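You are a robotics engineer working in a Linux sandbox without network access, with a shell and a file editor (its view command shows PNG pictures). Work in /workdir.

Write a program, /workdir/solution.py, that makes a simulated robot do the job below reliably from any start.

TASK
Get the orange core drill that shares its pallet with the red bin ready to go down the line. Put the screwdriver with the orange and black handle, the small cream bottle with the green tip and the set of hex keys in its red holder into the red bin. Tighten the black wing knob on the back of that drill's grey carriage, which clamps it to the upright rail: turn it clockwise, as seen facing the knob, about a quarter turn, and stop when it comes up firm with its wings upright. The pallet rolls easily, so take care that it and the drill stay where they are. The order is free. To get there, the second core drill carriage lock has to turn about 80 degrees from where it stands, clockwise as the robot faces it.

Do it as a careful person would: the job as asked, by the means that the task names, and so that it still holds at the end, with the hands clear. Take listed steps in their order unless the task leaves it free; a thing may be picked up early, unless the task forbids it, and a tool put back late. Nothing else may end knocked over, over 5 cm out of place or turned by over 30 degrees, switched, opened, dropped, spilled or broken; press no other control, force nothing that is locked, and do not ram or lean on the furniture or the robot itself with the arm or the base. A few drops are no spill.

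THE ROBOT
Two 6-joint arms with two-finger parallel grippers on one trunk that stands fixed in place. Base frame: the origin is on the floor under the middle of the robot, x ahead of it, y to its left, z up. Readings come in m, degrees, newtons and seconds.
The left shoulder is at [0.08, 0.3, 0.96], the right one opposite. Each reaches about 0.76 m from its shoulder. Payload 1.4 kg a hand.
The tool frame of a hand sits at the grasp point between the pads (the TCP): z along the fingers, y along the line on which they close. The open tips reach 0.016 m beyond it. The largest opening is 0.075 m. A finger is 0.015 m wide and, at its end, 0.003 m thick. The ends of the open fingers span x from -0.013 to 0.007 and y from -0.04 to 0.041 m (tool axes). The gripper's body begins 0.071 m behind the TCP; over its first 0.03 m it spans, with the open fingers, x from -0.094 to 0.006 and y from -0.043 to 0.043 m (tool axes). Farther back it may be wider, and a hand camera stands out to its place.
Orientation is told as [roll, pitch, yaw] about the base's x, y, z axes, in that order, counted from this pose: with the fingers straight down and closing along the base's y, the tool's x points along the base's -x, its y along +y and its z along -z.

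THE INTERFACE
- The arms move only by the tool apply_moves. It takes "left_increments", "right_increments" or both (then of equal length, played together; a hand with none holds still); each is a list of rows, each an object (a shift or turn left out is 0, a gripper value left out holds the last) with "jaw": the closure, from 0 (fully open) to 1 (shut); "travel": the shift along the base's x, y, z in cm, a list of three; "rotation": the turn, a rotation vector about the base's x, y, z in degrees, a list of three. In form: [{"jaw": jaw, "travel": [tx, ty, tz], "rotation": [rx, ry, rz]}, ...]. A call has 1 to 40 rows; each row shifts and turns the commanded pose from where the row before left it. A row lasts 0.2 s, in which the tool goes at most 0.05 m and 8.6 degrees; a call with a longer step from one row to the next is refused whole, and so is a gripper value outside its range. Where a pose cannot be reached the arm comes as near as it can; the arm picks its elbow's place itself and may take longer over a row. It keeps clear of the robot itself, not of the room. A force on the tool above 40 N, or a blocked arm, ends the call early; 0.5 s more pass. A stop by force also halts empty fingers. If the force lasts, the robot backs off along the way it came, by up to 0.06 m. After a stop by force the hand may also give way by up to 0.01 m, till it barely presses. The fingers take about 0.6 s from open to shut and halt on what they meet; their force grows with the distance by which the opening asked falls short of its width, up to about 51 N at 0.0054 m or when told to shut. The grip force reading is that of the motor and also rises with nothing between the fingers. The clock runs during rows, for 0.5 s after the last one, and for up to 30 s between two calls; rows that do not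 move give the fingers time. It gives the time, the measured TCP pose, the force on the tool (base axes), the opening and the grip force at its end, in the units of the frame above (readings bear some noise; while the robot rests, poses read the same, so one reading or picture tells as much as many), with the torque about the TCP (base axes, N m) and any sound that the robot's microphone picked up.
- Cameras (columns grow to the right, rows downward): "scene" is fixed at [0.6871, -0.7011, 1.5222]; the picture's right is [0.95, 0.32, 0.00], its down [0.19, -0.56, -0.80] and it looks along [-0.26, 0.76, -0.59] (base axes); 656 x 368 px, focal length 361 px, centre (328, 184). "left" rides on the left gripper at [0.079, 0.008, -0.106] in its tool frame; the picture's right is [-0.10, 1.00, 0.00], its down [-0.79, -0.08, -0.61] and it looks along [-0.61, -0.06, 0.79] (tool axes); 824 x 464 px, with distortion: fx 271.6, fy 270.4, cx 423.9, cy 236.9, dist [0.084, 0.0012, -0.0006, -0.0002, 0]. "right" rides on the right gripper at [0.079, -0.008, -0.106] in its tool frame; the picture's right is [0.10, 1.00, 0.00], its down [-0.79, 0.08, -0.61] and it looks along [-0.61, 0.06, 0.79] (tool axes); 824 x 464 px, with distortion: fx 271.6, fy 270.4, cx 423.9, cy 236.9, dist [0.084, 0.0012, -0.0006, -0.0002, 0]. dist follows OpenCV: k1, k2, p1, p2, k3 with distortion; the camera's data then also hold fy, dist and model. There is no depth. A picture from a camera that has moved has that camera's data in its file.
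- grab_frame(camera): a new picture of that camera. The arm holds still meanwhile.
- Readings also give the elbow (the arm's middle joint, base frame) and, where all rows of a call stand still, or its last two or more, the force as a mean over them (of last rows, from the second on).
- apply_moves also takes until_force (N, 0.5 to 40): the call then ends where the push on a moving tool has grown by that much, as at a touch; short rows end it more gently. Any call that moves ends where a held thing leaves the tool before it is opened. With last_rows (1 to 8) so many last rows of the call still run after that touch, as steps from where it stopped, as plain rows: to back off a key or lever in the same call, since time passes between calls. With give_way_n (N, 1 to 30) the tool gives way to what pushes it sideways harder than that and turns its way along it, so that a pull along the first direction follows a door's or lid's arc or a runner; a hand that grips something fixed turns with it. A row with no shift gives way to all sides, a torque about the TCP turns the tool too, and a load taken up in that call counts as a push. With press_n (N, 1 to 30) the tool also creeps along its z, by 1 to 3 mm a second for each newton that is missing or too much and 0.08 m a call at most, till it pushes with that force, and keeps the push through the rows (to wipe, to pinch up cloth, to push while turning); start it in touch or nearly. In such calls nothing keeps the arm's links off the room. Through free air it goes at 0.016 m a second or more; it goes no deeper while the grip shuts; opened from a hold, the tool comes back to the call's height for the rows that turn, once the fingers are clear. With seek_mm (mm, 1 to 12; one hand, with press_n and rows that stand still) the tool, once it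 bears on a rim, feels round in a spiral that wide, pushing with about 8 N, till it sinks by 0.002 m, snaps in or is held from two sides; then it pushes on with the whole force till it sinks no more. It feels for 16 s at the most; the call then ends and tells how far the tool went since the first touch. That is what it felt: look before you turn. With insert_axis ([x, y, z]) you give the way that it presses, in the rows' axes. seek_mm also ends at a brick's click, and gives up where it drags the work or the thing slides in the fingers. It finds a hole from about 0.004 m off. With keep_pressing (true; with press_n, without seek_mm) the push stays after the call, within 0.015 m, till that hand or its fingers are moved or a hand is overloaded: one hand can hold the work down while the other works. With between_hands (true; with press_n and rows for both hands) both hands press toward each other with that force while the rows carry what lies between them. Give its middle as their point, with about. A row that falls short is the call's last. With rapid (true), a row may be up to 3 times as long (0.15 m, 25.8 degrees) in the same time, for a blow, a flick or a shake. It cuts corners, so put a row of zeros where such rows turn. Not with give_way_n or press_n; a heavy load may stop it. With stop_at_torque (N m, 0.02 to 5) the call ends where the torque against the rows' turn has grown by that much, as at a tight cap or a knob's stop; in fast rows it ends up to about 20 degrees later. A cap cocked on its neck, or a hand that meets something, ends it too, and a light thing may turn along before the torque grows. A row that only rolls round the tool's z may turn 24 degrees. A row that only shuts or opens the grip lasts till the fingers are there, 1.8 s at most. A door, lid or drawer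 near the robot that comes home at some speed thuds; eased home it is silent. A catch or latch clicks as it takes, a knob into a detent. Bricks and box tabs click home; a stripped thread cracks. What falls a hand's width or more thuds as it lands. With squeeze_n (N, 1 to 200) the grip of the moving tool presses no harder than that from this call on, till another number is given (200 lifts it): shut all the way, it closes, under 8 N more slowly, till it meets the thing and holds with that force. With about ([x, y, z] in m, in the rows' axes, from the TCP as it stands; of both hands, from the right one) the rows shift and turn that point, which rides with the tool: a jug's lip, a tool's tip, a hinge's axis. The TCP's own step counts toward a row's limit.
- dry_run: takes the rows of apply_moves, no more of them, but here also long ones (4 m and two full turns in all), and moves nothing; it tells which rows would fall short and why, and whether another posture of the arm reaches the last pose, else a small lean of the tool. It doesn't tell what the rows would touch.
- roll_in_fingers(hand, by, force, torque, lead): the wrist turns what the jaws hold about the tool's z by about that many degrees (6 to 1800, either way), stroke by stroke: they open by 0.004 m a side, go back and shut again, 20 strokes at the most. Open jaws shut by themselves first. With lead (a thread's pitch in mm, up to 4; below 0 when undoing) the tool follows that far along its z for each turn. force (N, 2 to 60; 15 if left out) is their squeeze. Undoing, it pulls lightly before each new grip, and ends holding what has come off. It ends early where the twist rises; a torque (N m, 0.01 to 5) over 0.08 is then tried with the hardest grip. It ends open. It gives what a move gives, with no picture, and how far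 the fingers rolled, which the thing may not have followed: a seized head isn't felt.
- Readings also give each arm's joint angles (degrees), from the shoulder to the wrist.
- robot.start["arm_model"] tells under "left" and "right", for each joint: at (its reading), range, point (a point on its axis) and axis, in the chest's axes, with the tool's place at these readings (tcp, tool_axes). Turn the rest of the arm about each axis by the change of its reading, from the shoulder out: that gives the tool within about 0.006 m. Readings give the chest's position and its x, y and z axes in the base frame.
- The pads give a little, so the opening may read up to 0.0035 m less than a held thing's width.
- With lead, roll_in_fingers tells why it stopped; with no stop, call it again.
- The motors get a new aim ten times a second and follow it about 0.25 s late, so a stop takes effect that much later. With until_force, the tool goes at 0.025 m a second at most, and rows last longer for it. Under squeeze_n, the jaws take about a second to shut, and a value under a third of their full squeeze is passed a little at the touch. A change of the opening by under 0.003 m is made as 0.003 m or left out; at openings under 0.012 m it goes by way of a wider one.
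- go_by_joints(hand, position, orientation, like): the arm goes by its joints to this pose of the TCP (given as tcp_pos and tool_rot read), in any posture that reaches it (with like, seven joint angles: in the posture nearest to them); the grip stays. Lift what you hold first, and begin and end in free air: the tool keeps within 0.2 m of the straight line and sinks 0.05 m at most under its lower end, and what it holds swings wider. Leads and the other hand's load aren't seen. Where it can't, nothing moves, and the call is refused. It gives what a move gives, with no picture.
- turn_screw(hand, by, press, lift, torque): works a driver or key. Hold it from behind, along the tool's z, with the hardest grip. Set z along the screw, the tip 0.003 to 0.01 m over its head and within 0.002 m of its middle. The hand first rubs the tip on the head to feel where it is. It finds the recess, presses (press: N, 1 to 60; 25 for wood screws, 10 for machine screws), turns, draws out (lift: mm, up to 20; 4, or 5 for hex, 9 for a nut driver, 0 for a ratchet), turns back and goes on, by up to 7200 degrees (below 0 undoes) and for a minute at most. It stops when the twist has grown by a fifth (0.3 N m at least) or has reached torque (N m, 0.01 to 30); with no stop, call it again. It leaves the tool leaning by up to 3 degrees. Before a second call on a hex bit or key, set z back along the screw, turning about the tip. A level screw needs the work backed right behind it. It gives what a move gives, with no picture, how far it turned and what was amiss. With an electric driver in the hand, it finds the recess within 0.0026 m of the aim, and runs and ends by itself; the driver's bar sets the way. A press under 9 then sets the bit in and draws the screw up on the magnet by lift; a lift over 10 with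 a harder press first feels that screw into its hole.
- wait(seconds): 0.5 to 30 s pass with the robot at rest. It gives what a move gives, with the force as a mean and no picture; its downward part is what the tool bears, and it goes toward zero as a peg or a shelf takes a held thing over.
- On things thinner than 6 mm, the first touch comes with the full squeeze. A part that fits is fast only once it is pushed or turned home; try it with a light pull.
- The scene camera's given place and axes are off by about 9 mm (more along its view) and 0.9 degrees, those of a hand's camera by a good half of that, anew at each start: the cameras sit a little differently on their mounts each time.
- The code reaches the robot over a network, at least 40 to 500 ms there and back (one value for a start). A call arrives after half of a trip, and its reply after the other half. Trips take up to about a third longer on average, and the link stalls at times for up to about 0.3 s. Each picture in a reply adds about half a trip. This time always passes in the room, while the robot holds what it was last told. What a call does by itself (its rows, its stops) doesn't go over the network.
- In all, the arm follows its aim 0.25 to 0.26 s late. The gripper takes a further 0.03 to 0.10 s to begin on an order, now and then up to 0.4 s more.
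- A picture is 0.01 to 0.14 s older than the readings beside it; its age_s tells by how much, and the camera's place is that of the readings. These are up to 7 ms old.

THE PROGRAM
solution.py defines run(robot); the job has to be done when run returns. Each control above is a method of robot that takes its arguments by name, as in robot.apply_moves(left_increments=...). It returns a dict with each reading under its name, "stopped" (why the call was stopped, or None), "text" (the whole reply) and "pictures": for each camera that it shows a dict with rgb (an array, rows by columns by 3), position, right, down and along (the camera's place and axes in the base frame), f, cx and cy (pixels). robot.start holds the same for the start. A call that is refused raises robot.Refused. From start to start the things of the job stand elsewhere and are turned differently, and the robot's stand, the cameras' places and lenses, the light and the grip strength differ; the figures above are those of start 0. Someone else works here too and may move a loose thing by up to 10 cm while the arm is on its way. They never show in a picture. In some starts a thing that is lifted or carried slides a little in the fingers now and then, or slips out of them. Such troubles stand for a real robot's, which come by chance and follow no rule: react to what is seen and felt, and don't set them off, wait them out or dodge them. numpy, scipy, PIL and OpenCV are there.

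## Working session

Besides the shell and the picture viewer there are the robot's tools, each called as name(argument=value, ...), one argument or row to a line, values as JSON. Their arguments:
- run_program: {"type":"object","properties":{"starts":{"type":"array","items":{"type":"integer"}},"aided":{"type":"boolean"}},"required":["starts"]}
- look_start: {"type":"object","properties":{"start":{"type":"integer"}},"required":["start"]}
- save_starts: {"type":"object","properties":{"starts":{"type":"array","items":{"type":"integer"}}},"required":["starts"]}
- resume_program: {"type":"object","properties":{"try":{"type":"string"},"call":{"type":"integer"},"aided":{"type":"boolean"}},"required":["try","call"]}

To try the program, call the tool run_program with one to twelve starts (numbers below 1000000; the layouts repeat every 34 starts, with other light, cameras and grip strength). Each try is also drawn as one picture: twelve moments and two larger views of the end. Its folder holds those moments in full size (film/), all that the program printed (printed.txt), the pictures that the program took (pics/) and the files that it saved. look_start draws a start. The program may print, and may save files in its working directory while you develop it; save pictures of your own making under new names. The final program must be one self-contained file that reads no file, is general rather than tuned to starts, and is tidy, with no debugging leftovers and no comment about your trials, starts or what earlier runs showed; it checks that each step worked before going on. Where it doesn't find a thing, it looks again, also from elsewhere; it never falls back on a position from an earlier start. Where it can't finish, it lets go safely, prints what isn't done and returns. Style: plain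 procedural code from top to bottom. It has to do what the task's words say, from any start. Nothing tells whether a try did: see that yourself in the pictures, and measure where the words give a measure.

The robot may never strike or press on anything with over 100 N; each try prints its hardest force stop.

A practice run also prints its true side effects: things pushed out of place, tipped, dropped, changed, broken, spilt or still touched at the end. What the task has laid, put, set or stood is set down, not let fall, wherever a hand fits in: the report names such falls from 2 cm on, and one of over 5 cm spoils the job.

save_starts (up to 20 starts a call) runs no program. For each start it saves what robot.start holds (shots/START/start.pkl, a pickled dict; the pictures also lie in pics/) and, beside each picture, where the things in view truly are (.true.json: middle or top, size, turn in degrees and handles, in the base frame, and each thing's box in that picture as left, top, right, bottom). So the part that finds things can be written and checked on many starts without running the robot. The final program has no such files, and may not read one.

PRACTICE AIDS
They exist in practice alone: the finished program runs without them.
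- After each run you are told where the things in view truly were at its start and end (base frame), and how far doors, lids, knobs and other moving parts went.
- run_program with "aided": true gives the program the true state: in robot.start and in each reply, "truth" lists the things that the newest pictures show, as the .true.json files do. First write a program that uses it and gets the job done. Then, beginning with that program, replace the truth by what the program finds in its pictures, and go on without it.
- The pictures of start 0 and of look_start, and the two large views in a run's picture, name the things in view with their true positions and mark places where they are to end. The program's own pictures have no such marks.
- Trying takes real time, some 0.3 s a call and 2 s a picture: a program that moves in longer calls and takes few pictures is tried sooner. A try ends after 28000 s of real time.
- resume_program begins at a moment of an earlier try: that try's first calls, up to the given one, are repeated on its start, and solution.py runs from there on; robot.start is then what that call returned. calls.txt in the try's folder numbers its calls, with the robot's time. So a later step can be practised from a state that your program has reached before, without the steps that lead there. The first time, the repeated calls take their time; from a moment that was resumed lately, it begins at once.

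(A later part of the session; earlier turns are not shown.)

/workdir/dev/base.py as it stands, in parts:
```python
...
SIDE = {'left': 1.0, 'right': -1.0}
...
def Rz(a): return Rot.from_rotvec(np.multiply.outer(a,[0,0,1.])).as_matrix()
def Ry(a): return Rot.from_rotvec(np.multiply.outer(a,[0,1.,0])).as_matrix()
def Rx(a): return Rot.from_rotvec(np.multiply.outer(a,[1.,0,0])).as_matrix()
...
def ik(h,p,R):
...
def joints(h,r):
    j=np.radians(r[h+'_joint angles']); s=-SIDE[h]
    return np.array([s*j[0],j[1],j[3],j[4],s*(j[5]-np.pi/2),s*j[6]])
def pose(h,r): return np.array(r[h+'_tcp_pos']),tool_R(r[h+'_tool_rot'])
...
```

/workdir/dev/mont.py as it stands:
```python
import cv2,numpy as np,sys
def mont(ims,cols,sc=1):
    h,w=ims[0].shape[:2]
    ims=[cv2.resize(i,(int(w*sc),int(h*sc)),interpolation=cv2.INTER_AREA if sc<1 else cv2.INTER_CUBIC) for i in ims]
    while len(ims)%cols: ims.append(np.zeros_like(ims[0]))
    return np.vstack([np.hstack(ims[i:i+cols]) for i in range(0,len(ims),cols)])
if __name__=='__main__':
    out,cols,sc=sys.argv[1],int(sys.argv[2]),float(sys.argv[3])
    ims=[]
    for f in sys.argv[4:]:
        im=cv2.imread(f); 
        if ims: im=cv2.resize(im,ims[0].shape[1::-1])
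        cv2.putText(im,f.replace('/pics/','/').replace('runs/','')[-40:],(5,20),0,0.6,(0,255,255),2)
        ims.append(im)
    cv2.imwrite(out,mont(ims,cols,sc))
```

```bash
cd /workdir; cat > dev/reg.py <<'E'
from base import *
MAT_Z=0.72
FINGER=np.array([[x,y,z] for z,x0,y1 in ((0.016,-0.006,0.002),(-0.012,-0.026,0.007),(-0.05,-0.062,0.024),(-0.071,-0.09,0.024)) for x in (x0,0.006) for y in (0,y1)])
def to_pixels(v,P,cam=None):
    t,R=cam or v['cam']; X=(P-t)@R; z=np.maximum(X[...,2],1e-3); x=X[...,0]/z; y=X[...,1]/z; r2=np.minimum(x*x+y*y,9); D=v['dist']
    k=1+D[0]*r2+D[1]*r2*r2
    u=x*k+2*D[2]*x*y+D[3]*(r2+2*x*x); w=y*k+D[2]*(r2+2*y*y)+2*D[3]*x*y
    K=v['K']; return np.stack([u*K[0,0]+K[0,2],w*K[1,1]+K[1,2]],-1)
def make_view(h,r,p):
    R=Rot.from_matrix(np.array([p['right'],p['down'],p['along']]).T).as_matrix()
    v=dict(hand=h,rgb=p['rgb'],read=(np.array(p['position']),R),K=np.array([[p['f'],0,p['cx']],[0,p.get('fy',p['f']),p['cy']],[0,0,1.]]),dist=np.array(p.get('dist',np.zeros(5)),float))
    v['cam']=v['read']
    m=np.zeros(p['rgb'].shape[:2],np.uint8)
    if h!='scene':
        P,T=pose(h,r); v['tool']=(P,T); v['q']=joints(h,r); w=r[h+'_grip_width']/2
        for s in(-1,1):
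            cv2.fillConvexPoly(m,cv2.convexHull(to_pixels(v,((FINGER+[0,w,0])*[1,s,1])@T.T+P).astype(np.int32)),1)
        body=np.array([[x,y,z] for x in(-0.09,0.006) for y in(-0.045,0.045) for z in(-0.06,-0.13)])
        cv2.fillConvexPoly(m,cv2.convexHull(to_pixels(v,body@T.T+P).astype(np.int32)),1)
        m=cv2.dilate(m,np.ones((25,25),np.uint8))
    v['free']=m==0
    f=cv2.GaussianBlur(p['rgb'].astype(np.float32),(0,0),1.0)
    g=np.log(f.mean(2)+10); sat=(f.max(2)-f.min(2))/(f.max(2)+20)
    edge=np.hypot(cv2.Sobel(g,-1,1,0),cv2.Sobel(g,-1,0,1))/8
    bad=(sat>0.3)|(edge>0.09)|(f.mean(2)>170)
    v['grey']=g; v['plain']=((cv2.dilate(bad.astype(np.uint8),np.ones((7,7),np.uint8))==0)&v['free']).astype(np.float32)
    return v
CELL=0.002
GX,GY=np.meshgrid(np.arange(0.30,1.0,CELL),np.arange(-0.44,0.36,CELL),indexing='ij'); GRID=np.stack([GX,GY,GX*0+MAT_Z],-1)
def blur(a,s): return cv2.GaussianBlur(a,(0,0),s)
def mat_texture(v):
    uv=to_pixels(v,GRID).astype(np.float32)
    m=(cv2.remap(v['plain'],uv,None,cv2.INTER_LINEAR)>0.99).astype(np.float32)
    g=cv2.remap(v['grey'],uv,None,cv2.INTER_LINEAR)
    d=GRID-v['cam'][0]; m*=(-d[...,2]>0.3*np.linalg.norm(d,axis=-1))
    band=(blur(g*m,1)/(blur(m,1)+1e-6)-blur(g*m,4)/(blur(m,4)+1e-6))*m
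    band/=np.sqrt(blur(band*band,6)/(blur(m,6)+1e-6)+0.004**2)
    return np.clip(band,-2.5,2.5),m
def match(ta,tb,reach,half=12):
    (a,ma),(b,mb)=ta,tb; cover=cv2.blur(ma*mb,(2*half+1,)*2); out=[]; e=half+reach
    b=np.pad(b,reach)
    for i in range(half,a.shape[0]-half,14):
        for j in range(half,a.shape[1]-half,14):
            if cover[i,j]<0.6: continue
            c=cv2.matchTemplate(b[i-half:i+half+2*reach+1,j-half:j+half+2*reach+1],a[i-half:i+half+1,j-half:j+half+1],cv2.TM_CCORR)/(cover[i,j]*(2*half+1)**2)
            y,x=np.unravel_index(c.argmax(),c.shape)
            if c[y,x]<0.45 or min(y,x)==0 or max(y,x)==2*reach: continue
            dy=(c[y+1,x]-c[y-1,x])/(4*c[y,x]-2*c[y+1,x]-2*c[y-1,x]); dx=(c[y,x+1]-c[y,x-1])/(4*c[y,x]-2*c[y,x+1]-2*c[y,x-1])
            out.append([i,j,i+y+dy-reach,j+x+dx-reach])
    if len(out)<10: return None
    out=np.array(out); _,ok=cv2.findHomography(out[:,:2].copy(),out[:,2:].copy(),cv2.RANSAC,1.0)
    if ok is None or ok.sum()<10: return None
    out=out[ok[:,0]>0].reshape(-1,2,2)*CELL+GRID[0,0,:2]
    return np.concatenate([out,np.full(out.shape[:2]+(1,),MAT_Z)],-1)
def cross_matrix(v): return np.cross(np.eye(3),v[...,None,:])
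def corrected(read,c): return read[0]+c[:3],Rot.from_rotvec(c[3:]).as_matrix()@read[1]
def on_mat(cam,rays):
    d=rays@cam[1].T; s=(MAT_Z-cam[0][2])/d[:,2]; X=cam[0]+d*s[:,None]
    A=np.eye(3)[:2]-(d[:,:2]/d[:,2:])[:,:,None]*[0,0,1.]
    return X[:,:2],np.concatenate([A,-A@cross_matrix(X-cam[0])],-1)
def normal_eq(views,links,C):
    n=len(views); H=np.zeros((6*n,6*n)); g=np.zeros(6*n); rs=[]
    cams=[corrected(v['read'],c) for v,c in zip(views,C)]
    for (a,b),(ra,rb) in links.items():
        (Xa,Ja),(Xb,Jb)=on_mat(cams[a],ra),on_mat(cams[b],rb); r=Xa-Xb; J=np.concatenate([Ja,-Jb],-1)
        J[:,:,[2,8]]-=r[:,:,None]/(cams[a][0][2]+cams[b][0][2]-2*MAT_Z)
        e=np.linalg.norm(r,axis=1); rs.append(e); s=max(0.001,np.median(e)); w=1/(1+(e/s)**2)/s**2
        idx=np.r_[6*a:6*a+6,6*b:6*b+6]; H[np.ix_(idx,idx)]+=np.einsum('n,nki,nkj->ij',w,J,J); g[idx]+=np.einsum('n,nki,nk->i',w,J,r)
    return H,g,np.concatenate(rs)
def link_all(views,reach):
    T=[mat_texture(v) for v in views]; links={}
    for a in range(len(views)):
        for b in range(a):
            m=match(T[a],T[b],reach)
            if m is not None: links[a,b]=[(m[:,k]-views[i]['cam'][0])@views[i]['cam'][1] for k,i in enumerate((a,b))]
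    return links
E
cat > dev/t.py <<'E'
import sys; sys.path.insert(0,'dev')
from reg import *
for s in (2,10,12):
    log=pickle.load(open(f'runs/006_start{s}/log.pkl','rb'))
    views=[dict(make_view(r['hand'],r,r['pictures'][r['hand']]),qcmd=r['qcmd'],q0=r['q0']) for r in log[1:]]
    views.append(make_view('scene',log[0],log[0]['pictures']['scene']))
    n=len(views); C=np.zeros((n,6)); Pi=np.diag(np.tile([1/0.01**2]*3+[1/0.04**2]*3,n))
    for reach in (20,6,3):
        t=time.time(); links=link_all(views,reach); t1=time.time()
        for it in range(6):
            H,g,rs=normal_eq(views,links,C); C-=np.linalg.solve(H+Pi,g+Pi@C.ravel()).reshape(n,6)
        for v,c in zip(views,C): v['cam']=corrected(v['read'],c)
        print(s,reach,len(links),len(rs),np.percentile(rs*1000,[50,90,99]).round(2),'t',round(t1-t,1),round(time.time()-t1,1))
    print([sum(len(l[0]) for k,l in links.items() if i in k) for i in range(n)])
    pickle.dump(([{k:x for k,x in v.items() if k not in('grey','plain','free')} for v in views],links,C),open(f'out/ba{s}.pkl','wb'))
E
python3 dev/t.py
```

```text
2 20 549 18603 [0.86 1.81 3.19] t 3.9 0.5
2 6 589 21516 [0.81 1.78 2.95] t 8.0 0.7
2 3 591 21660 [0.81 1.79 2.85] t 6.3 0.6
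[1505, 1921, 2051, 596, 1639, 602, 360, 1213, 1193, 1833, 1174, 2101, 2291, 1625, 528, 882, 321, 599, 636, 1223, 1591, 283, 1197, 1166, 1066, 1580, 657, 934, 963, 508, 1191, 1066, 785, 1237, 899, 1216, 1533, 458, 697]
10 20 495 12176 [0.85 1.82 3.22] t 3.1 0.5
10 6 624 18473 [0.79 1.78 3.05] t 6.5 0.6
10 3 622 18722 [0.78 1.78 2.96] t 5.3 0.6
[977, 1503, 1660, 430, 1475, 766, 398, 1306, 1354, 1338, 1301, 1620, 1846, 1295, 637, 911, 741, 744, 888, 1252, 1036, 351, 947, 940, 798, 929, 541, 847, 796, 497, 1019, 649, 750, 1158, 917, 896, 1213, 637, 81]
12 20 283 6491 [0.78 1.68 4.09] t 2.5 0.3
12 6 433 9985 [0.74 1.68 2.94] t 4.2 0.4
12 3 426 9872 [0.71 1.67 2.87] t 4.0 0.4
[588, 1134, 986, 291, 724, 336, 146, 515, 782, 705, 413, 984, 1052, 676, 195, 146, 201, 378, 182, 573, 737, 282, 459, 582, 595, 698, 370, 615, 535, 260, 392, 445, 513, 574, 365, 425, 766, 124, 0]
```

```bash
cd /workdir; cat > dev/errfit.py <<'E'
import sys; sys.path.insert(0,'dev')
from reg import *
from scipy.optimize import minimize
np.set_printoptions(precision=2,suppress=True,linewidth=160)
def frames(h,q):
    R0=Rz(q[0]); b=np.array([0.06,0.3*SIDE[h],0.96]); sh=b+R0@[0.02,0,0]; el=sh+R0@Ry(q[1])@[0,0,L1]; w1=el+R0@Ry(q[1]+q[2])@FA
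    R3=R0@Ry(q[1]+q[2]+q[3]); w=w1+R3@[0,0,L3]; R=R3@Rx(q[4])
    return np.array([b,sh,el,w1,w,w]),np.array([[0,0,1.],R0[:,1],R0[:,1],R0[:,1],R3[:,0],R[:,2]])
def twist(ax,pt,at): return np.concatenate([np.cross(ax,at-pt),ax],-1).T
def basis(v):
    h=v['hand']; pts,ax=frames(h,v['q']); c,Rc=v['read']; P,T=v['tool']; Jq=twist(ax,pts,c)
    com=[(0.5*(pts[1]+pts[2]),1.4,2),(0.5*(pts[2]+pts[3]),1.0,3),(0.5*(pts[3]+pts[4]),0.45,4),(pts[4],0.4,5),(pts[4]+T@[0.005,0,0.06],0.7,6)]
    tau=np.array([sum(np.cross(x-pts[j],[0,0,-9.81*m])@ax[j] for x,m,k in com if k>j) for j in range(6)])
    Z=np.zeros((3,3)); B={}
    for j in range(6): B[f'off{j}']=Jq[:,j:j+1]
    B['mt']=np.vstack([T,Z]); B['mr']=np.vstack([Z,T]); B['tcprot']=twist(T.T,P,c); B['worldrot']=twist(np.eye(3),P,c); B['shift']=np.vstack([np.eye(3),Z])
    B['grav012']=(Jq*tau/8)[:,:3]; B['grav345']=(Jq*tau)[:,3:]
    B['gsign']=Jq*np.tanh(tau/0.05)
    d=np.sign(v['qcmd']-v['q0']); B['dir012']=(Jq*d)[:,:3]; B['dir345']=(Jq*d)[:,3:]
    B['gain012']=(Jq*(v['q']-[0,.9,1,.6,0,0]))[:,:3]; B['gain345']=(Jq*(v['q']-[0,.9,1,.6,0,0]))[:,3:]
    N={f'n{j}':Jq[:,j:j+1] for j in range(6)}; N['nt']=np.vstack([np.eye(3),Z]); N['nr']=np.vstack([Z,np.eye(3)])
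    return B,N,tau
if __name__=='__main__':
    D=[]
    for s in (2,10,12):
        views,links,C=pickle.load(open(f'out/ba{s}.pkl','rb')); n=len(views)
        H,g,_=normal_eq(views,links,C); H*=0.3; g*=0.3; b=H@C.ravel()-g
        Bs=[basis(v) for v in views[:-1]]; Ks={}; Gs={}
        for k in Bs[0][0]:
            m=Bs[0][0][k].shape[1]; G=np.zeros((6*n,2*m))
            for i,B in enumerate(Bs): o=m*(views[i]['hand']=='right'); G[6*i:6*i+6,o:o+m]=B[0][k]
            Ks[k]=G@G.T; Gs[k]=G
        for k in Bs[0][1]:
            K=np.zeros((6*n,6*n))
            for i,B in enumerate(Bs): K[6*i:6*i+6,6*i:6*i+6]=B[1][k]@B[1][k].T
            Ks[k]=K
        K0=np.eye(6*n)*1e-9; K0[-6:,-6:]=np.diag([0.006**2]*3+[0.01**2]*3)
        D.append((H,b,Ks,K0,Gs,views,C))
    keys=list(Ks)
    def f(x):
        F=0; gr=np.zeros(len(x))
        for H,b,Ks,K0,*_ in D:
            K=K0+sum(np.exp(2*a)*Ks[k] for a,k in zip(x,keys)); M=np.eye(len(K))+H@K; Mi=np.linalg.inv(M); al=Mi@b; W=Mi@H
            F+=0.5*np.linalg.slogdet(M)[1]-0.5*(b@K@al)
            gr+=[np.exp(2*a)*((W*Ks[k]).sum()-al@Ks[k]@al) for a,k in zip(x,keys)]
        return F,gr
    r=minimize(f,np.full(len(keys),np.log(0.004)),jac=True,method='L-BFGS-B',bounds=[(-10,-2)]*len(keys),options=dict(ftol=1e-13))
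    print({k:round(float(np.exp(a)*(1000 if k in('mt','shift','nt') else 57.3)),2) for a,k in zip(r.x,keys)})
    for H,b,Ks,K0,Gs,views,C in D:
        K=K0+sum(np.exp(2*a)*Ks[k] for a,k in zip(r.x,keys)); al=np.linalg.solve(np.eye(len(K))+H@K,b)
        th={k:np.exp(2*a)*Gs[k].T@al*(1000 if k in('mt','shift') else 57.3) for a,k in zip(r.x,keys) if k in Gs}
        print('off',np.array([th[f'off{j}'] for j in range(6)]).T.ravel())
        for k in th:
            if k[:3]!='off' and np.abs(th[k]).max()>0.1: print('  ',k,th[k])
E
OMP_NUM_THREADS=1 python3 dev/errfit.py
```

```text
{'off0': 0.47, 'off1': 0.56, 'off2': 0.12, 'off3': 2.42, 'off4': 1.18, 'off5': 2.26, 'mt': 4.24, 'mr': 0.46, 'tcprot': 0.02, 'worldrot': 0.6, 'shift': 3.52, 'grav012': 0.25, 'grav345': 1.07, 'gsign': 0.0, 'dir012': 0.08, 'dir345': 0.03, 'gain012': 0.0, 'gain345': 0.02, 'n0': 0.07, 'n1': 0.06, 'n2': 0.11, 'n3': 0.07, 'n4': 0.0, 'n5': 0.0, 'nt': 0.43, 'nr': 0.03}
off [-0.18  0.58 -0.05  0.16  0.48 -0.71 -0.38 -0.08  0.03  2.04 -0.42 -3.4 ]
   mt [ 2.06  5.44 -3.82 -0.63 -1.82 -1.13]
   mr [ 0.11 -0.08 -0.15  0.79 -0.26 -0.08]
   worldrot [ 0.1  -1.1   0.37  0.12 -0.99  0.18]
   shift [-1.76 -0.11  2.81  5.01  2.14 -2.33]
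   grav012 [ 0.    0.14 -0.13  0.    0.22  0.1 ]
   grav345 [0.27 1.32 0.65 0.48 1.86 0.02]
   dir012 [-0.07 -0.04 -0.04 -0.14 -0.04 -0.02]
off [ 0.45  0.4  -0.05 -0.82  0.66  1.47 -0.75 -0.09 -0.06 -2.26 -2.71 -2.33]
   mt [-0.13  3.71 -3.67 -6.83 -3.92  3.08]
   mr [ 0.3  -0.57 -0.04 -0.37 -0.25 -0.  ]
   worldrot [ 0.25 -1.06 -0.31 -0.15 -0.88  0.3 ]
   shift [ 2.1  -0.94  5.51 -2.21 -0.48 -2.51]
   grav012 [ 0.    0.34 -0.1   0.    0.23 -0.17]
   grav345 [-0.02  1.52  0.29  0.61  0.98  0.42]
   dir012 [-0.12 -0.04 -0.01 -0.13 -0.04 -0.07]
off [ 0.05  0.97 -0.02  3.72 -0.1   0.68  0.11 -0.38 -0.01  3.32 -0.31 -3.03]
   mt [  1.34   0.95 -12.22  -0.85   0.67  -2.15]
   mr [ 0.49 -0.24  0.05  0.49 -0.86 -0.15]
   worldrot [-0.04 -1.15  0.31  0.14 -0.47  0.01]
   shift [ 0.91 -0.91  1.94 -0.91  0.91 -5.04]
   grav012 [ 0.   -0.06 -0.06  0.    0.21 -0.03]
   grav345 [0.82 1.19 0.56 0.3  0.87 0.47]
   dir012 [-0.11 -0.01 -0.11 -0.07 -0.04 -0.01]
```

```bash
cd /workdir; python3 - <<'E'
s=open('dev/errfit.py').read()
s=s.replace("B['grav012']=(Jq*tau/8)[:,:3]; B['grav345']=(Jq*tau)[:,3:]","B['baserot']=twist(np.eye(3),np.array([0.5,0,0.72]),c); B['tanrot']=twist(ax[1:2],P,c)\n    for j in range(1,6): B[f'grav{j}']=(Jq*tau/(8 if j<3 else 1))[:,j:j+1]")
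s=s.replace("B['gsign']=Jq*np.tanh(tau/0.05)","B['gsign']=Jq*np.tanh(tau/0.05); B['gsignb']=Jq*np.tanh(tau/0.2); B['bend']=twist(np.cross(T[:,2],[0,0,-1.])[None],pts[4],c); B['bendtcp']=twist(np.cross(T[:,2],[0,0,-1.])[None],P,c)")
s=s.replace("B['gain012']","B['sin']=Jq*np.sin(v['q']); B['cos']=Jq*np.cos(v['q']); B['gain012']")
open('dev/errfit.py','w').write(s)
E
OMP_NUM_THREADS=1 python3 dev/errfit.py
```

```text
{'off0': 0.26, 'off1': 0.74, 'off2': 0.03, 'off3': 2.22, 'off4': 1.27, 'off5': 2.26, 'mt': 4.51, 'mr': 0.45, 'tcprot': 0.02, 'worldrot': 0.17, 'shift': 5.33, 'baserot': 0.68, 'tanrot': 0.21, 'grav1': 0.23, 'grav2': 0.14, 'grav3': 0.16, 'grav4': 0.12, 'grav5': 0.23, 'gsign': 0.0, 'gsignb': 0.23, 'bend': 0.05, 'bendtcp': 0.02, 'dir012': 0.07, 'dir345': 0.04, 'sin': 0.0, 'cos': 0.07, 'gain012': 0.0, 'gain345': 0.03, 'n0': 0.07, 'n1': 0.0, 'n2': 0.14, 'n3': 0.02, 'n4': 0.0, 'n5': 0.0, 'nt': 0.29, 'nr': 0.02}
off [ 0.01  0.87  0.   -0.34  0.56 -0.77 -0.11  0.32  0.01  1.41 -0.43 -3.41]
   mt [ 2.26  5.86 -4.29 -0.34 -1.6  -1.01]
   mr [ 0.1  -0.06 -0.14  0.79 -0.24 -0.09]
   worldrot [ 0.04 -0.12  0.17  0.11 -0.21  0.06]
   shift [-1.2   1.56  7.42  7.73  1.08  3.84]
   baserot [ 0.17 -1.12 -0.05  0.05 -0.89 -0.21]
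   tanrot [ 0.1  -0.15]
   grav1 [0.11 0.22]
   gsignb [ 0.    0.09  0.01 -0.    0.28  0.12  0.    0.03  0.36  0.25  0.36  0.02]
   dir012 [-0.08 -0.05 -0.02 -0.13 -0.04 -0.01]
off [ 0.11  0.47  0.   -1.19  0.8   1.48 -0.21  0.17 -0.   -2.35 -2.88 -2.27]
   mt [-0.08  3.95 -4.08 -6.73 -3.82  3.3 ]
   mr [ 0.29 -0.55 -0.03 -0.36 -0.21 -0.01]
   worldrot [-0.18 -0.04 -0.27  0.08 -0.08  0.14]
   shift [ 2.04  4.14  7.06 -1.12 -6.93  0.1 ]
   baserot [ 0.64 -1.09  0.08 -0.42 -0.98 -0.68]
   tanrot [ 0.04 -0.23]
   grav1 [0.28 0.19]
   gsignb [ 0.    0.05  0.09 -0.04  0.29 -0.    0.    0.02 -0.08  0.24  0.14  0.05]
   dir012 [-0.11 -0.05  0.   -0.13 -0.03 -0.02]
off [ 0.02  1.23  0.    3.23 -0.06  0.6   0.02 -0.12 -0.    3.14 -0.33 -3.08]
   mt [  1.7    1.34 -13.33  -0.82   0.58  -2.47]
   mr [ 0.5  -0.24  0.06  0.5  -0.83 -0.14]
   worldrot [-0.02 -0.09  0.12 -0.01 -0.06 -0.03]
   shift [ 2.31 -0.53  6.78 -2.31  0.53 -2.03]
   baserot [ 0.11 -1.21 -0.03  0.19 -0.53 -0.1 ]
   grav1 [-0.01  0.25]
   grav3 [0.15 0.04]
   gsignb [ 0.    0.12  0.02  0.11  0.24  0.09  0.   -0.01 -0.05  0.08  0.17  0.12]
   dir012 [-0.11 -0.03 -0.1  -0.07 -0.03  0.01]
```

```bash
cd /workdir; cat > dev/truth.py <<'E'
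import json
def truth(s):
    T={}
    for c in ['scene','left','right']:
        for t in json.load(open(f'/workdir/shots/{s%34}/pics/000_{c}.true.json'))['things']:
            T[{'hex key set':'keys','threadlock bottle':'bottle','cross screwdriver':'driver','parts bin':'bin','second core drill carriage lock':'knob'}.get(t['name'],t['name'])]=t
    return T
E
cat > dev/t.py <<'E'
import sys; sys.path.insert(0,'dev')
from reg import *
from truth import truth
from mont import mont
# rectified virtual views of each thing: side-on orthographic-like warps with a mm scale
ims=[]
for name in ('driver','keys','bottle'):
    cand=[]
    for s in (2,10,12):
        views,links,C=pickle.load(open(f'out/ba{s}.pkl','rb')); t=truth(s)[name]; c=np.array(t['centre']); R=Rz(np.radians(t['yaw']))
        for v in views[:-1]:
            d=v['cam'][0]-c; dist=np.linalg.norm(d); d/=dist
            ax=R[:,0] if name!='bottle' else np.array([0,0,1.])
            ends=to_pixels(v,c+np.outer([-.5,0,.5],ax)*max(t['size']))
            if ends[:,0].min()<5 or ends[:,0].max()>819 or ends[:,1].min()<5 or (ends[:,1]>200+np.abs(ends[:,0]-424)*0.4).any(): continue
            cand.append((dist*(1+3*(d@ax)**2),s,v,c,ax,d))
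    cand.sort(key=lambda x:x[0])
    for _,s,v,c,ax,d in cand[:8:2]:
        side=np.cross(d,ax); side/=np.linalg.norm(side)
        a,b=np.meshgrid(np.arange(-120,120,0.25),np.arange(-30,30,0.25))
        uv=to_pixels(v,c+a[...,None]*ax/1000+b[...,None]*side/1000).astype(np.float32)
        im=cv2.remap(v['rgb'][...,::-1].copy(),uv,None,cv2.INTER_CUBIC)
        for x in range(-120,120,10): cv2.line(im,((x+120)*4,0),((x+120)*4,6),(0,255,255)); cv2.putText(im,str(x),((x+120)*4-10,18),0,.35,(0,255,255))
        for y in range(-20,30,10): cv2.line(im,(0,(y+30)*4),(10,(y+30)*4),(0,255,255))
        cv2.putText(im,f'{s} elev {np.degrees(np.arcsin(d[2])):.0f}',(15,230),0,.5,(0,255,255)); ims.append(im)
cv2.imwrite('out/m.png',mont(ims,2))
E
python3 dev/t.py
```

```text
(no output)
```

View /workdir/out/m.png

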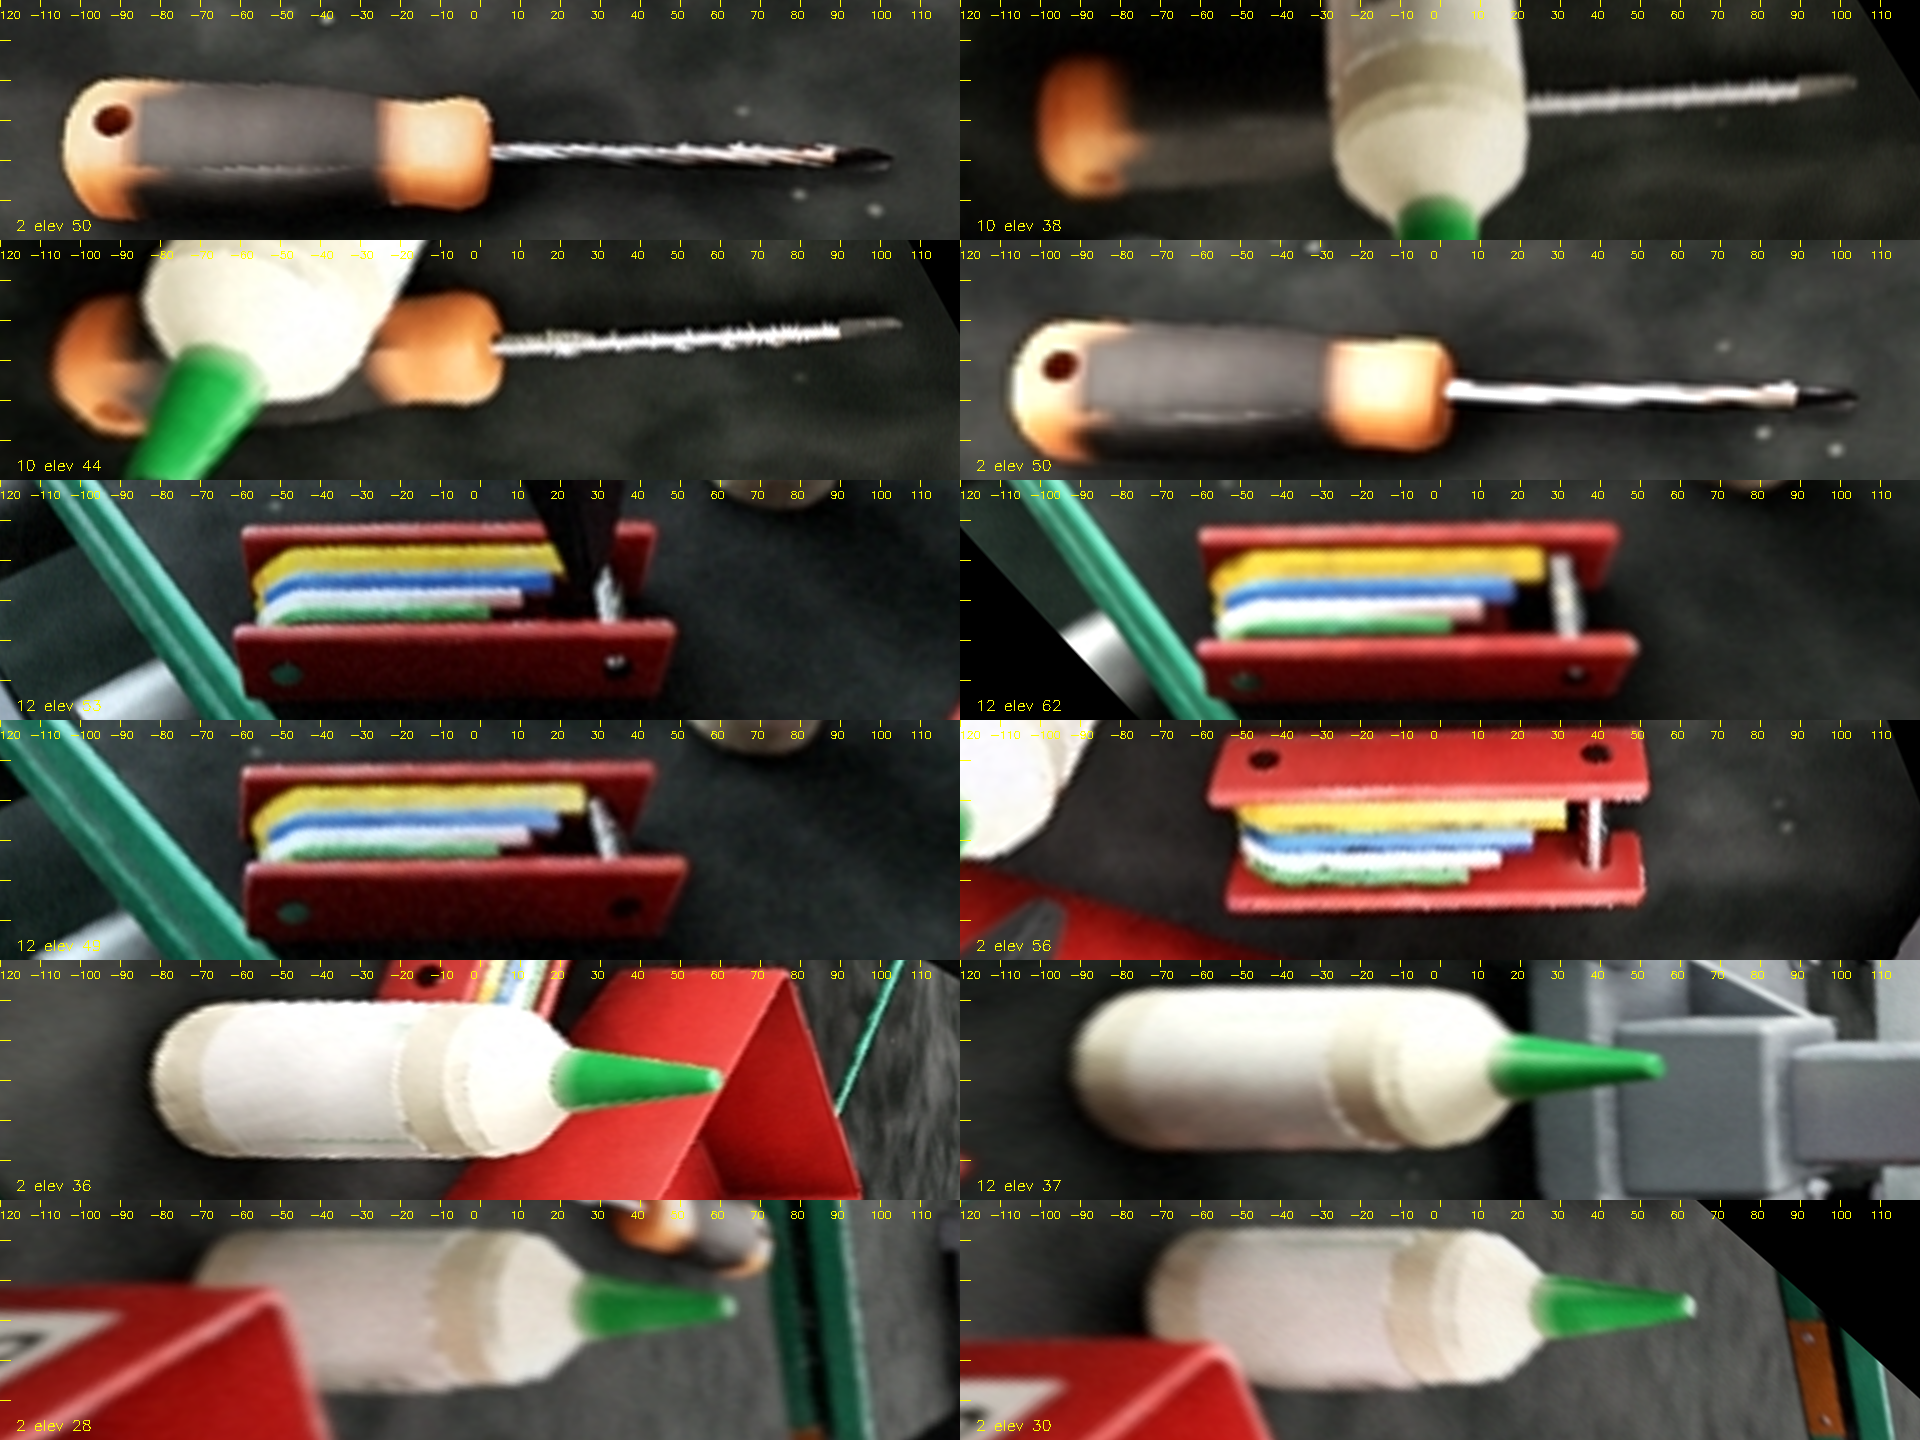

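```bash
cd /workdir; cat > dev/t.py <<'E'
import sys; sys.path.insert(0,'dev')
from reg import *
import json
from collections import defaultdict
S=defaultdict(list)
for s in range(40):
    d=pickle.load(open(f'shots/{s}/start.pkl','rb'))
    for c in ('left','right','scene'):
        rgb=d['pictures'][c]['rgb']; hsv=cv2.cvtColor(rgb.astype(np.float32)/255,cv2.COLOR_RGB2HSV); hsv[...,0]=(hsv[...,0]+60)%360-60
        def add(k,px):
            if len(px)>25: S[k,c=='scene'].append(np.percentile(px,[15,50,85],axis=0).T.ravel())
        T={t['name']:t for t in json.load(open(f'shots/{s}/pics/000_{c}.true.json'))['things'] if 'box' in t}
        def box(n):
            b=np.maximum(T[n]['box'],0); return hsv[b[1]:b[3],b[0]:b[2]].reshape(-1,3) if n in T else np.zeros((0,3))
        for n,k,f in (('parts bin','red',lambda p:(p[:,1]>.3)&(abs(p[:,0])<30)&(p[:,2]>.2)),('cross screwdriver','orange',lambda p:(p[:,1]>.25)&(p[:,0]>8)&(p[:,0]<60)&(p[:,2]>.4)),('threadlock bottle','tip',lambda p:(p[:,1]>.4)&(p[:,0]>90)&(p[:,0]<180)&(p[:,2]>.2)),('threadlock bottle','cream',lambda p:(p[:,1]<.35)&(p[:,2]>.5)),('hex key set','yellow',lambda p:(p[:,1]>.3)&(abs(p[:,0]-52)<20)&(p[:,2]>.4)),('hex key set','blue',lambda p:(p[:,1]>.25)&(abs(p[:,0]-215)<25)&(p[:,2]>.4))):
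            if n in T: p=box(n); add(k,p[f(p)])
        if c!='scene':
            p=hsv[:200].reshape(-1,3); add('rim',p[(p[:,1]>.45)&(p[:,0]>110)&(p[:,0]<190)&(p[:,2]>.35)])
            v=make_view(c,d,d['pictures'][c]); P=np.random.uniform([.55,-.25,.72],[.75,.2,.72],(3000,3)); uv=to_pixels(v,P).astype(int); uv=uv[(uv>=0).all(1)&(uv<[824,464]).all(1)]; uv=uv[v['plain'][uv[:,1],uv[:,0]]>0]; add('mat',hsv[uv[:,1],uv[:,0]])
for k in sorted(S):
    A=np.array(S[k]); print(k,len(A),' | '.join(f'{n} '+' '.join(f'[{np.percentile(A[:,3*i+j],3):.2f},{np.percentile(A[:,3*i+j],97):.2f}]' for j in range(3)) for i,n in enumerate('HSV')))
E
python3 dev/t.py
```

```text
('blue', False) 61 H [198.63,214.01] [202.53,216.27] [206.64,218.67] | S [0.26,0.37] [0.29,0.55] [0.34,0.67] | V [0.61,0.88] [0.66,0.96] [0.75,1.00]
('blue', True) 11 H [205.56,219.93] [209.67,222.42] [212.47,228.83] | S [0.27,0.37] [0.30,0.47] [0.36,0.53] | V [0.46,0.62] [0.54,0.76] [0.59,0.87]
('cream', False) 68 H [0.00,62.28] [21.84,107.88] [36.93,210.91] | S [0.00,0.14] [0.01,0.22] [0.07,0.28] | V [0.52,0.93] [0.59,1.00] [0.70,1.00]
('cream', True) 40 H [0.00,57.52] [28.77,92.19] [36.30,133.59] | S [0.01,0.18] [0.03,0.22] [0.05,0.28] | V [0.54,0.91] [0.64,1.00] [0.84,1.00]
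('mat', False) 80 H [36.55,180.00] [47.16,198.15] [60.00,217.89] | S [0.03,0.17] [0.05,0.21] [0.07,0.27] | V [0.08,0.25] [0.12,0.36] [0.17,0.47]
('orange', False) 68 H [15.59,25.44] [17.49,37.39] [19.23,50.25] | S [0.29,0.58] [0.39,0.79] [0.58,0.87] | V [0.44,0.67] [0.57,0.99] [0.68,1.00]
('orange', True) 40 H [16.73,25.53] [20.03,31.82] [23.27,39.12] | S [0.30,0.52] [0.41,0.59] [0.53,0.78] | V [0.47,0.67] [0.64,0.98] [0.89,1.00]
('red', False) 80 H [-0.80,2.66] [0.36,3.44] [1.05,5.00] | S [0.56,0.81] [0.72,0.93] [0.83,0.98] | V [0.27,0.64] [0.40,0.89] [0.60,1.00]
('red', True) 40 H [-1.67,2.09] [-0.83,3.67] [0.63,4.88] | S [0.54,0.82] [0.63,0.88] [0.85,0.98] | V [0.30,0.56] [0.50,0.78] [0.69,0.92]
('rim', False) 80 H [147.53,163.95] [150.50,166.64] [154.05,169.93] | S [0.48,0.55] [0.55,0.67] [0.64,0.77] | V [0.36,0.48] [0.41,0.65] [0.58,0.84]
('tip', False) 60 H [118.15,139.21] [127.82,143.29] [130.51,152.36] | S [0.46,0.62] [0.60,0.82] [0.72,0.89] | V [0.24,0.68] [0.30,0.81] [0.36,0.87]
('tip', True) 37 H [106.06,134.64] [119.00,140.03] [127.80,153.23] | S [0.44,0.55] [0.58,0.75] [0.70,1.00] | V [0.22,0.51] [0.27,0.67] [0.29,0.80]
('yellow', False) 69 H [34.30,45.07] [37.97,57.01] [44.67,60.00] | S [0.31,0.52] [0.36,0.65] [0.45,0.76] | V [0.58,0.94] [0.80,1.00] [0.89,1.00]
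('yellow', True) 31 H [34.40,43.13] [39.60,50.88] [42.96,57.08] | S [0.31,0.43] [0.34,0.61] [0.41,0.69] | V [0.56,0.90] [0.86,1.00] [0.95,1.00]
```

```bash
cd /workdir; cat > dev/find.py <<'E'
from reg import *
DARK,RED,ORANGE,YELLOW,GREEN,TEAL,BLUE,PALE,GREY=range(9)
P_RED,P_ORANGE,P_GRIP,P_STEEL,P_CREAM,P_GREEN,P_KEYS,P_METAL=range(8)
AGREE=np.array([
 # dark red orange yellow green teal blue pale grey
 [-1.0, 1.0, 0.0, 0.0,-0.2,-0.7,-0.2,-0.1,-0.8],
 [-0.8,-0.4, 1.0, 0.6,-0.2,-0.7,-0.3, 0.0,-0.7],
 [ 0.0,-0.3,-0.4,-0.3,-0.1,-0.3,-0.3,-0.1, 0.0],
 [-0.2,-0.2,-0.2,-0.2,-0.2,-0.2, 0.0, 1.0, 0.6],
 [-1.0,-0.7, 0.0, 0.2,-0.3,-0.7,-0.3, 1.0,-0.1],
 [-0.8,-0.8,-0.8,-0.5, 1.0, 0.3,-0.8,-0.5,-0.8],
 [-0.6,-0.6, 0.5, 1.0, 0.8, 0.3, 1.0, 0.6, 0.0],
 [-0.7,-0.1,-0.1, 0.0,-0.1,-0.7, 0.0, 1.0, 0.7]])
def colours(rgb):
    h,s,v=cv2.split(cv2.cvtColor(cv2.GaussianBlur(rgb.astype(np.float32)/255,(0,0),0.6),cv2.COLOR_RGB2HSV))
    lab=np.where(v>0.52,PALE,np.where(v>0.38,GREY,DARK)).astype(np.uint8)
    for k,lo,hi,smin,vmin in ((RED,-20,11,0.33,0.14),(ORANGE,11,42,0.32,0.3),(YELLOW,42,72,0.32,0.45),(GREEN,95,149,0.42,0.16),(TEAL,149,185,0.42,0.2),(BLUE,195,240,0.3,0.5)):
        lab[((h-lo)%360<hi-lo)&(s>smin)&(v>vmin)]=k
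    return lab
def paint_maps(v):
    lab=colours(v['rgb']); v['lab']=lab
    m=np.stack([blur((a[lab]*v['free']).astype(np.float32),1.0) for a in AGREE])
    v['maps']=np.pad((m*127).astype(np.int8),((0,0),(1,1),(1,1)))
rng=np.random.default_rng(0)
def turned(profile,step):
    out=[]
    for (x0,r0,paint),(x1,r1,_) in zip(profile,profile[1:]):
        l=np.hypot(x1-x0,r1-r0); n=int(np.pi*(r0+r1)*l/step**2)+1; u=(np.arange(n)+0.5)/n; a=np.arange(n)*2.39996
        if r0!=r1: u=(np.sqrt(r0*r0+u*(r1*r1-r0*r0))-r0)/(r1-r0)
        r=r0+u*(r1-r0); c,s=np.cos(a),np.sin(a)
        out.append(np.c_[(x0+u*(x1-x0))/1000,r*c/1000,r*s/1000,np.full(n,(r0-r1)/l),c*(x1-x0)/l,s*(x1-x0)/l,np.full(n,paint)])
    return np.vstack(out)
def block(centre,size,paint,step,faces=((0,-1),(0,1),(1,-1),(1,1),(2,-1),(2,1))):
    out=[]
    for k,s in faces:
        n=int(np.prod(size)/size[k]/step**2)+1; i=np.arange(n)
        p=np.roll(np.c_[np.full(n,s/2),(i+0.5)/n-0.5,(i*0.618034)%1-0.5],k,axis=1)
        out.append(np.c_[(p*size+centre)/1000,np.tile(np.eye(3)[k]*s,(n,1)),np.full(n,paint)])
    return np.vstack(out)
SKIN={
 'driver':turned([(-102,0,P_ORANGE),(-101,9,P_ORANGE),(-93,15.5,P_ORANGE),(-83,16.5,P_GRIP),(-55,16,P_GRIP),(-25,13,P_ORANGE),(-2,13.5,P_ORANGE),(2,9,P_ORANGE),(3,2.7,P_STEEL),(89,2.7,P_GRIP),(102,1,P_GRIP)],2.5),
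 'bottle':turned([(-62.5,0,P_CREAM),(-62.5,19,P_CREAM),(14,19,P_CREAM),(26,8,P_GREEN),(62.5,3,P_GREEN),(62.5,0,P_GREEN)],3),
 'keys':np.vstack([block([0,0,0],[105,36,28],P_RED,3,((1,-1),(1,1))),block([-10,0,0],[74,28,22],P_KEYS,3,((2,1),))]+[block([0,y,0],[105,4,28],P_RED,3,((0,-1),(0,1),(2,-1),(2,1))) for y in(-16,16)]),
 'bin':block([0,0,0],[200,140,70],P_RED,6)}
def place(v,skin,p,R):
    t,C=v['cam']; M=C.T@R; o=(p-t)@C
    X=skin[:,:3]@np.swapaxes(M,1,2)+o[:,None]
    e=np.einsum('nij,ni->nj',M,o); face=-(e@skin[:,3:6].T+(skin[:,:3]*skin[:,3:6]).sum(1))
    d2=(X*X).sum(-1); w=np.maximum(face,0)/d2**1.5*(o*o).sum(-1)[:,None]
    uv=to_pixels(v,X,(np.zeros(3),np.eye(3))); H,W=v['free'].shape
    return np.clip(uv[...,1]+1.5,0,H+1).astype(int),np.clip(uv[...,0]+1.5,0,W+1).astype(int),w
def score(views,skin,p,R):
    s=0
    for v in views:
        i,j,w=place(v,skin,p,R); s=s+(v['maps'][skin[:,6].astype(int),i,j]*w).sum(1)
    return s/127/(len(skin)/4)
def refine(views,skin,p,R,spread,rounds=9,n=60):
    mean=np.zeros(6); cov=np.diag(np.square(spread))
    for k in range(rounds):
        d=rng.multivariate_normal(mean,cov,n); s=score(views,skin,p+d[:,:3],Rot.from_rotvec(d[:,3:]).as_matrix()@R)
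        best=d[np.argsort(-s)[:n//5]]; cov=0.25*cov+0.75*(best-mean).T@(best-mean)/len(best); mean=best.mean(0)
    p,R=p+mean[:3],Rot.from_rotvec(mean[3:]).as_matrix()@R
    return p,R,score(views,skin,p[None],R[None])[0]
def true_pose(name,t):
    R=Rz(np.radians(t['yaw']+(90 if name=='bin' else 0)))
    return np.array(t['centre']),(Ry(-np.pi/2) if name=='bottle' else R)
E
cat > dev/t.py <<'E'
import sys; sys.path.insert(0,'dev')
from find import *
from errfit import basis
from truth import truth
np.set_printoptions(precision=1,suppress=True,linewidth=170)
d=np.radians
base={'off0':d(.5),'off1':d(.6),'off2':d(.5),'off3':d(2.3),'off4':d(2),'off5':d(2.3),'mt':.004,'mr':d(.45),'grav1':d(.2),'grav2':d(.2),'grav3':d(.3),'gsignb':d(.23),'dir012':d(.07),'n0':d(.07),'n1':d(.05),'n2':d(.12),'n3':d(.07),'nt':.0005,'nr':d(.03)}
for s in (2,10,12):
    views,links,C=pickle.load(open(f'out/ba{s}.pkl','rb')); n=len(views); log=pickle.load(open(f'runs/006_start{s}/log.pkl','rb'))
    for v,r in zip(views,log[1:]): v['free']=make_view(r['hand'],r,r['pictures'][r['hand']])['free']; paint_maps(v)
    Bs=[basis(v) for v in views[:-1]]
    for hp in (base,dict(base,baserot=d(.7),shift=.005)):
        K=np.eye(6*n)*1e-9; K[-6:,-6:]=np.diag([0.006**2]*3+[0.01**2]*3)
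        for k,sg in hp.items():
            if k in Bs[0][0]:
                m=Bs[0][0][k].shape[1]; G=np.zeros((6*n,2*m))
                for i,B in enumerate(Bs): o=m*(views[i]['hand']=='right'); G[6*i:6*i+6,o:o+m]=B[0][k]*sg
                K+=G@G.T
            else:
                for i,B in enumerate(Bs): K[6*i:6*i+6,6*i:6*i+6]+=B[1][k]@B[1][k].T*sg*sg
        for it in range(3):
            H,g,rs=normal_eq(views,links,C); H*=.3; g*=.3; C=(K@np.linalg.solve(np.eye(6*n)+H@K,H@C.ravel()-g)).reshape(n,6)
        for v,c in zip(views,C): v['cam']=corrected(v['read'],c)
        o=f'{s} res {np.median(rs)*1000:.2f}'; t0=time.time()
        for name in SKIN:
            p,R=true_pose(name,truth(s)[name]); p2,R2,sc=refine(views[:-1:2],SKIN[name],p,R,[.004,.004,.004,.02,.02,.04],12)
            o+=f' | {name} {(p2-p)*1000} {Rot.from_matrix(R2@R.T).as_rotvec(degrees=True)} {sc:.1f}'
        print(o,round(time.time()-t0))
E
OMP_NUM_THREADS=1 python3 dev/t.py
```

```text
2 res 0.87 | driver [-7.  -8.8 -2.9] [-1.9  0.6 -1.2] 2.8 | bottle [-4.8 -5.6  3.4] [-0.1 -0.   0.3] 12.1 | keys [-5.1 -7.5 -1.4] [-3.7  0.2 -1. ] 12.9 | bin [-1.3 -5.7  0.2] [ 1.4 -0.7 -0.4] 13.5 8
2 res 0.83 | driver [-3.9 -2.6 -3.3] [-2.8 -0.1 -0.6] 2.8 | bottle [-4.3 -1.3  2.6] [-0.4 -0.4 -1.4] 12.0 | keys [-4.9 -1.9 -1.7] [-2.9 -0.8  0.1] 12.8 | bin [-2.5 -1.3 -0.5] [ 1.2 -0.3  0.6] 13.5 8
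10 res 0.85 | driver [ 9.8  9.2 -2.9] [4.7 1.9 1.2] 5.1 | bottle [9.6 6.4 4. ] [-0.9 -0.2  0.1] 8.7 | keys [ 8.   7.2 -0.5] [-1.8  4.1 -0.4] 15.2 | bin [7.5 8.  0.5] [ 0.9 -0.4  0.6] 13.1 7
10 res 0.80 | driver [ 4.2  2.1 -2.8] [4.9 0.5 0.6] 5.1 | bottle [3.6 0.5 3.3] [-0.6 -0.6  3.4] 8.6 | keys [ 4.1  1.2 -0.7] [-5.5  2.2 -1. ] 15.4 | bin [6.2 1.4 0.5] [ 1.  -0.3 -0.1] 13.1 7
12 res 0.81 | driver [-17.    2.3  -2.4] [-3.3  4.2 -0.7] 2.6 | bottle [-14.8   3.4   3.3] [-0.9  0.1  1.7] 8.3 | keys [-15.1   2.7   1. ] [ 1.6 -1.6 -0.1] 14.7 | bin [-10.5   2.9  -2.4] [-0.2 -1.1 -1.8] 14.6 9
12 res 0.75 | driver [-19.5  -1.1  -1.6] [-3.8  3.2 -0.6] 2.5 | bottle [-16.5  -0.8   3.7] [-1.3 -0.5  0.3] 8.2 | keys [-16.1  -0.9   0.5] [ 0.5 -1.6  0.1] 14.6 | bin [-10.9  -1.6  -3.3] [-0.7 -0.6 -2.1] 14.6 9
```

```bash
cd /workdir; cat > dev/t.py <<'E'
import sys; sys.path.insert(0,'dev')
from reg import *
np.set_printoptions(precision=2,suppress=True,linewidth=170)
for s in (2,10,12):
    log=pickle.load(open(f'runs/006_start{s}/log.pkl','rb'))
    for h in SIDE:
        L=[r for r in log[1:] if r['hand']==h]
        E=np.degrees([ik(h,*pose(h,r))[0]-r['qcmd'] for r in L]); D=np.degrees([r['qcmd']-r['q0'] for r in L])
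        o=[]
        for j in range(6):
            m=np.abs(D[:,j])>3; A=np.c_[np.sign(D[m,j]),np.ones(m.sum())]; c=np.linalg.lstsq(A,E[m,j],rcond=None)[0]; o.append(np.r_[c,np.std(A@c-E[m,j])])
        o=np.array(o).T; print(s,h,'fric',o[0],'bias',o[1],'sd',o[2])
        if s==2 and h=='left':
            for e,d,r in list(zip(E,D,L))[:10]: print('   ',d.round(0),e,r[h+'_ft_force'])
E
OMP_NUM_THREADS=1 python3 dev/t.py
```

```text
2 left fric [-0.05 -0.66 -0.38 -0.24 -0.33 -0.21] bias [ 0.02 -0.    0.2  -0.11 -0.06 -0.03] sd [0.13 0.21 0.35 0.25 0.16 0.17]
    [-42.  18. -31.   5. -16. -96.] [ 0.01 -0.48  0.24 -0.31  0.17  0.14] [-1.2, 0.5, 0.8]
    [ 11.  11. -30.   6.  30.  66.] [-0.27 -0.27 -0.19  0.21 -0.73 -0.33] [-3.8, 3.3, -1.8]
    [  1. -28.  38.  -1. -13.  -4.] [-0.22  1.01 -0.84  0.18  0.09 -0.01] [5.0, -3.2, 2.1]
    [ 30. -17.  29. -18.  10.  87.] [ 0.05  0.72 -0.1  -0.14 -0.33 -0.17] [0.6, -0.4, 0.4]
    [ -19.    2.    5.   -3.   -9. -102.] [ 0.17 -0.51 -0.03  0.14  0.3   0.44] [-3.8, 3.5, 0.6]
    [-19.   9. -15.  -0. -13.  83.] [ 0.05 -0.79  0.78 -0.07  0.23 -0.52] [-8.1, 4.8, -1.6]
    [ 23.   9. -14.  22.   9. -23.] [-0.07 -1.07  1.08 -0.68 -0.25  0.14] [-5.3, 1.2, -1.3]
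    [ -3.  -5.  -2.  -5.   1. -15.] [ 0.27  0.8   0.18  0.43 -0.12  0.35] [2.3, -1.1, -1.0]
    [-18.  -2.  -0.   3.  14.  12.] [-0.05  0.67  0.38 -0.8  -0.4  -0.29] [3.8, -3.2, 0.8]
    [ -5.   4.  -3.  -2. -13. -14.] [ 0.1  -0.76  1.08 -0.53  0.21 -0.03] [3.3, -1.7, 0.7]
2 right fric [-0.13 -0.73 -0.56 -0.48 -0.38 -0.33] bias [-0.02 -0.16  0.29 -0.09 -0.13 -0.  ] sd [0.19 0.27 0.37 0.26 0.14 0.25]
10 left fric [-0.2  -0.55 -0.42 -0.39 -0.4  -0.31] bias [-0.02 -0.07  0.19  0.03 -0.08  0.05] sd [0.12 0.3  0.42 0.26 0.15 0.16]
10 right fric [-0.14 -0.57 -0.37 -0.25 -0.43 -0.39] bias [ 0.07 -0.04  0.17 -0.04  0.02  0.07] sd [0.13 0.26 0.42 0.44 0.12 0.16]
12 left fric [-0.19 -0.68 -0.36 -0.26 -0.25 -0.31] bias [ 0.13 -0.17  0.38 -0.07  0.01  0.19] sd [0.1  0.41 0.51 0.26 0.13 0.16]
12 right fric [-0.13 -0.62 -0.5  -0.35 -0.35 -0.41] bias [ 0.01 -0.22  0.44 -0.21 -0.09 -0.03] sd [0.23 0.33 0.37 0.27 0.18 0.19]
```

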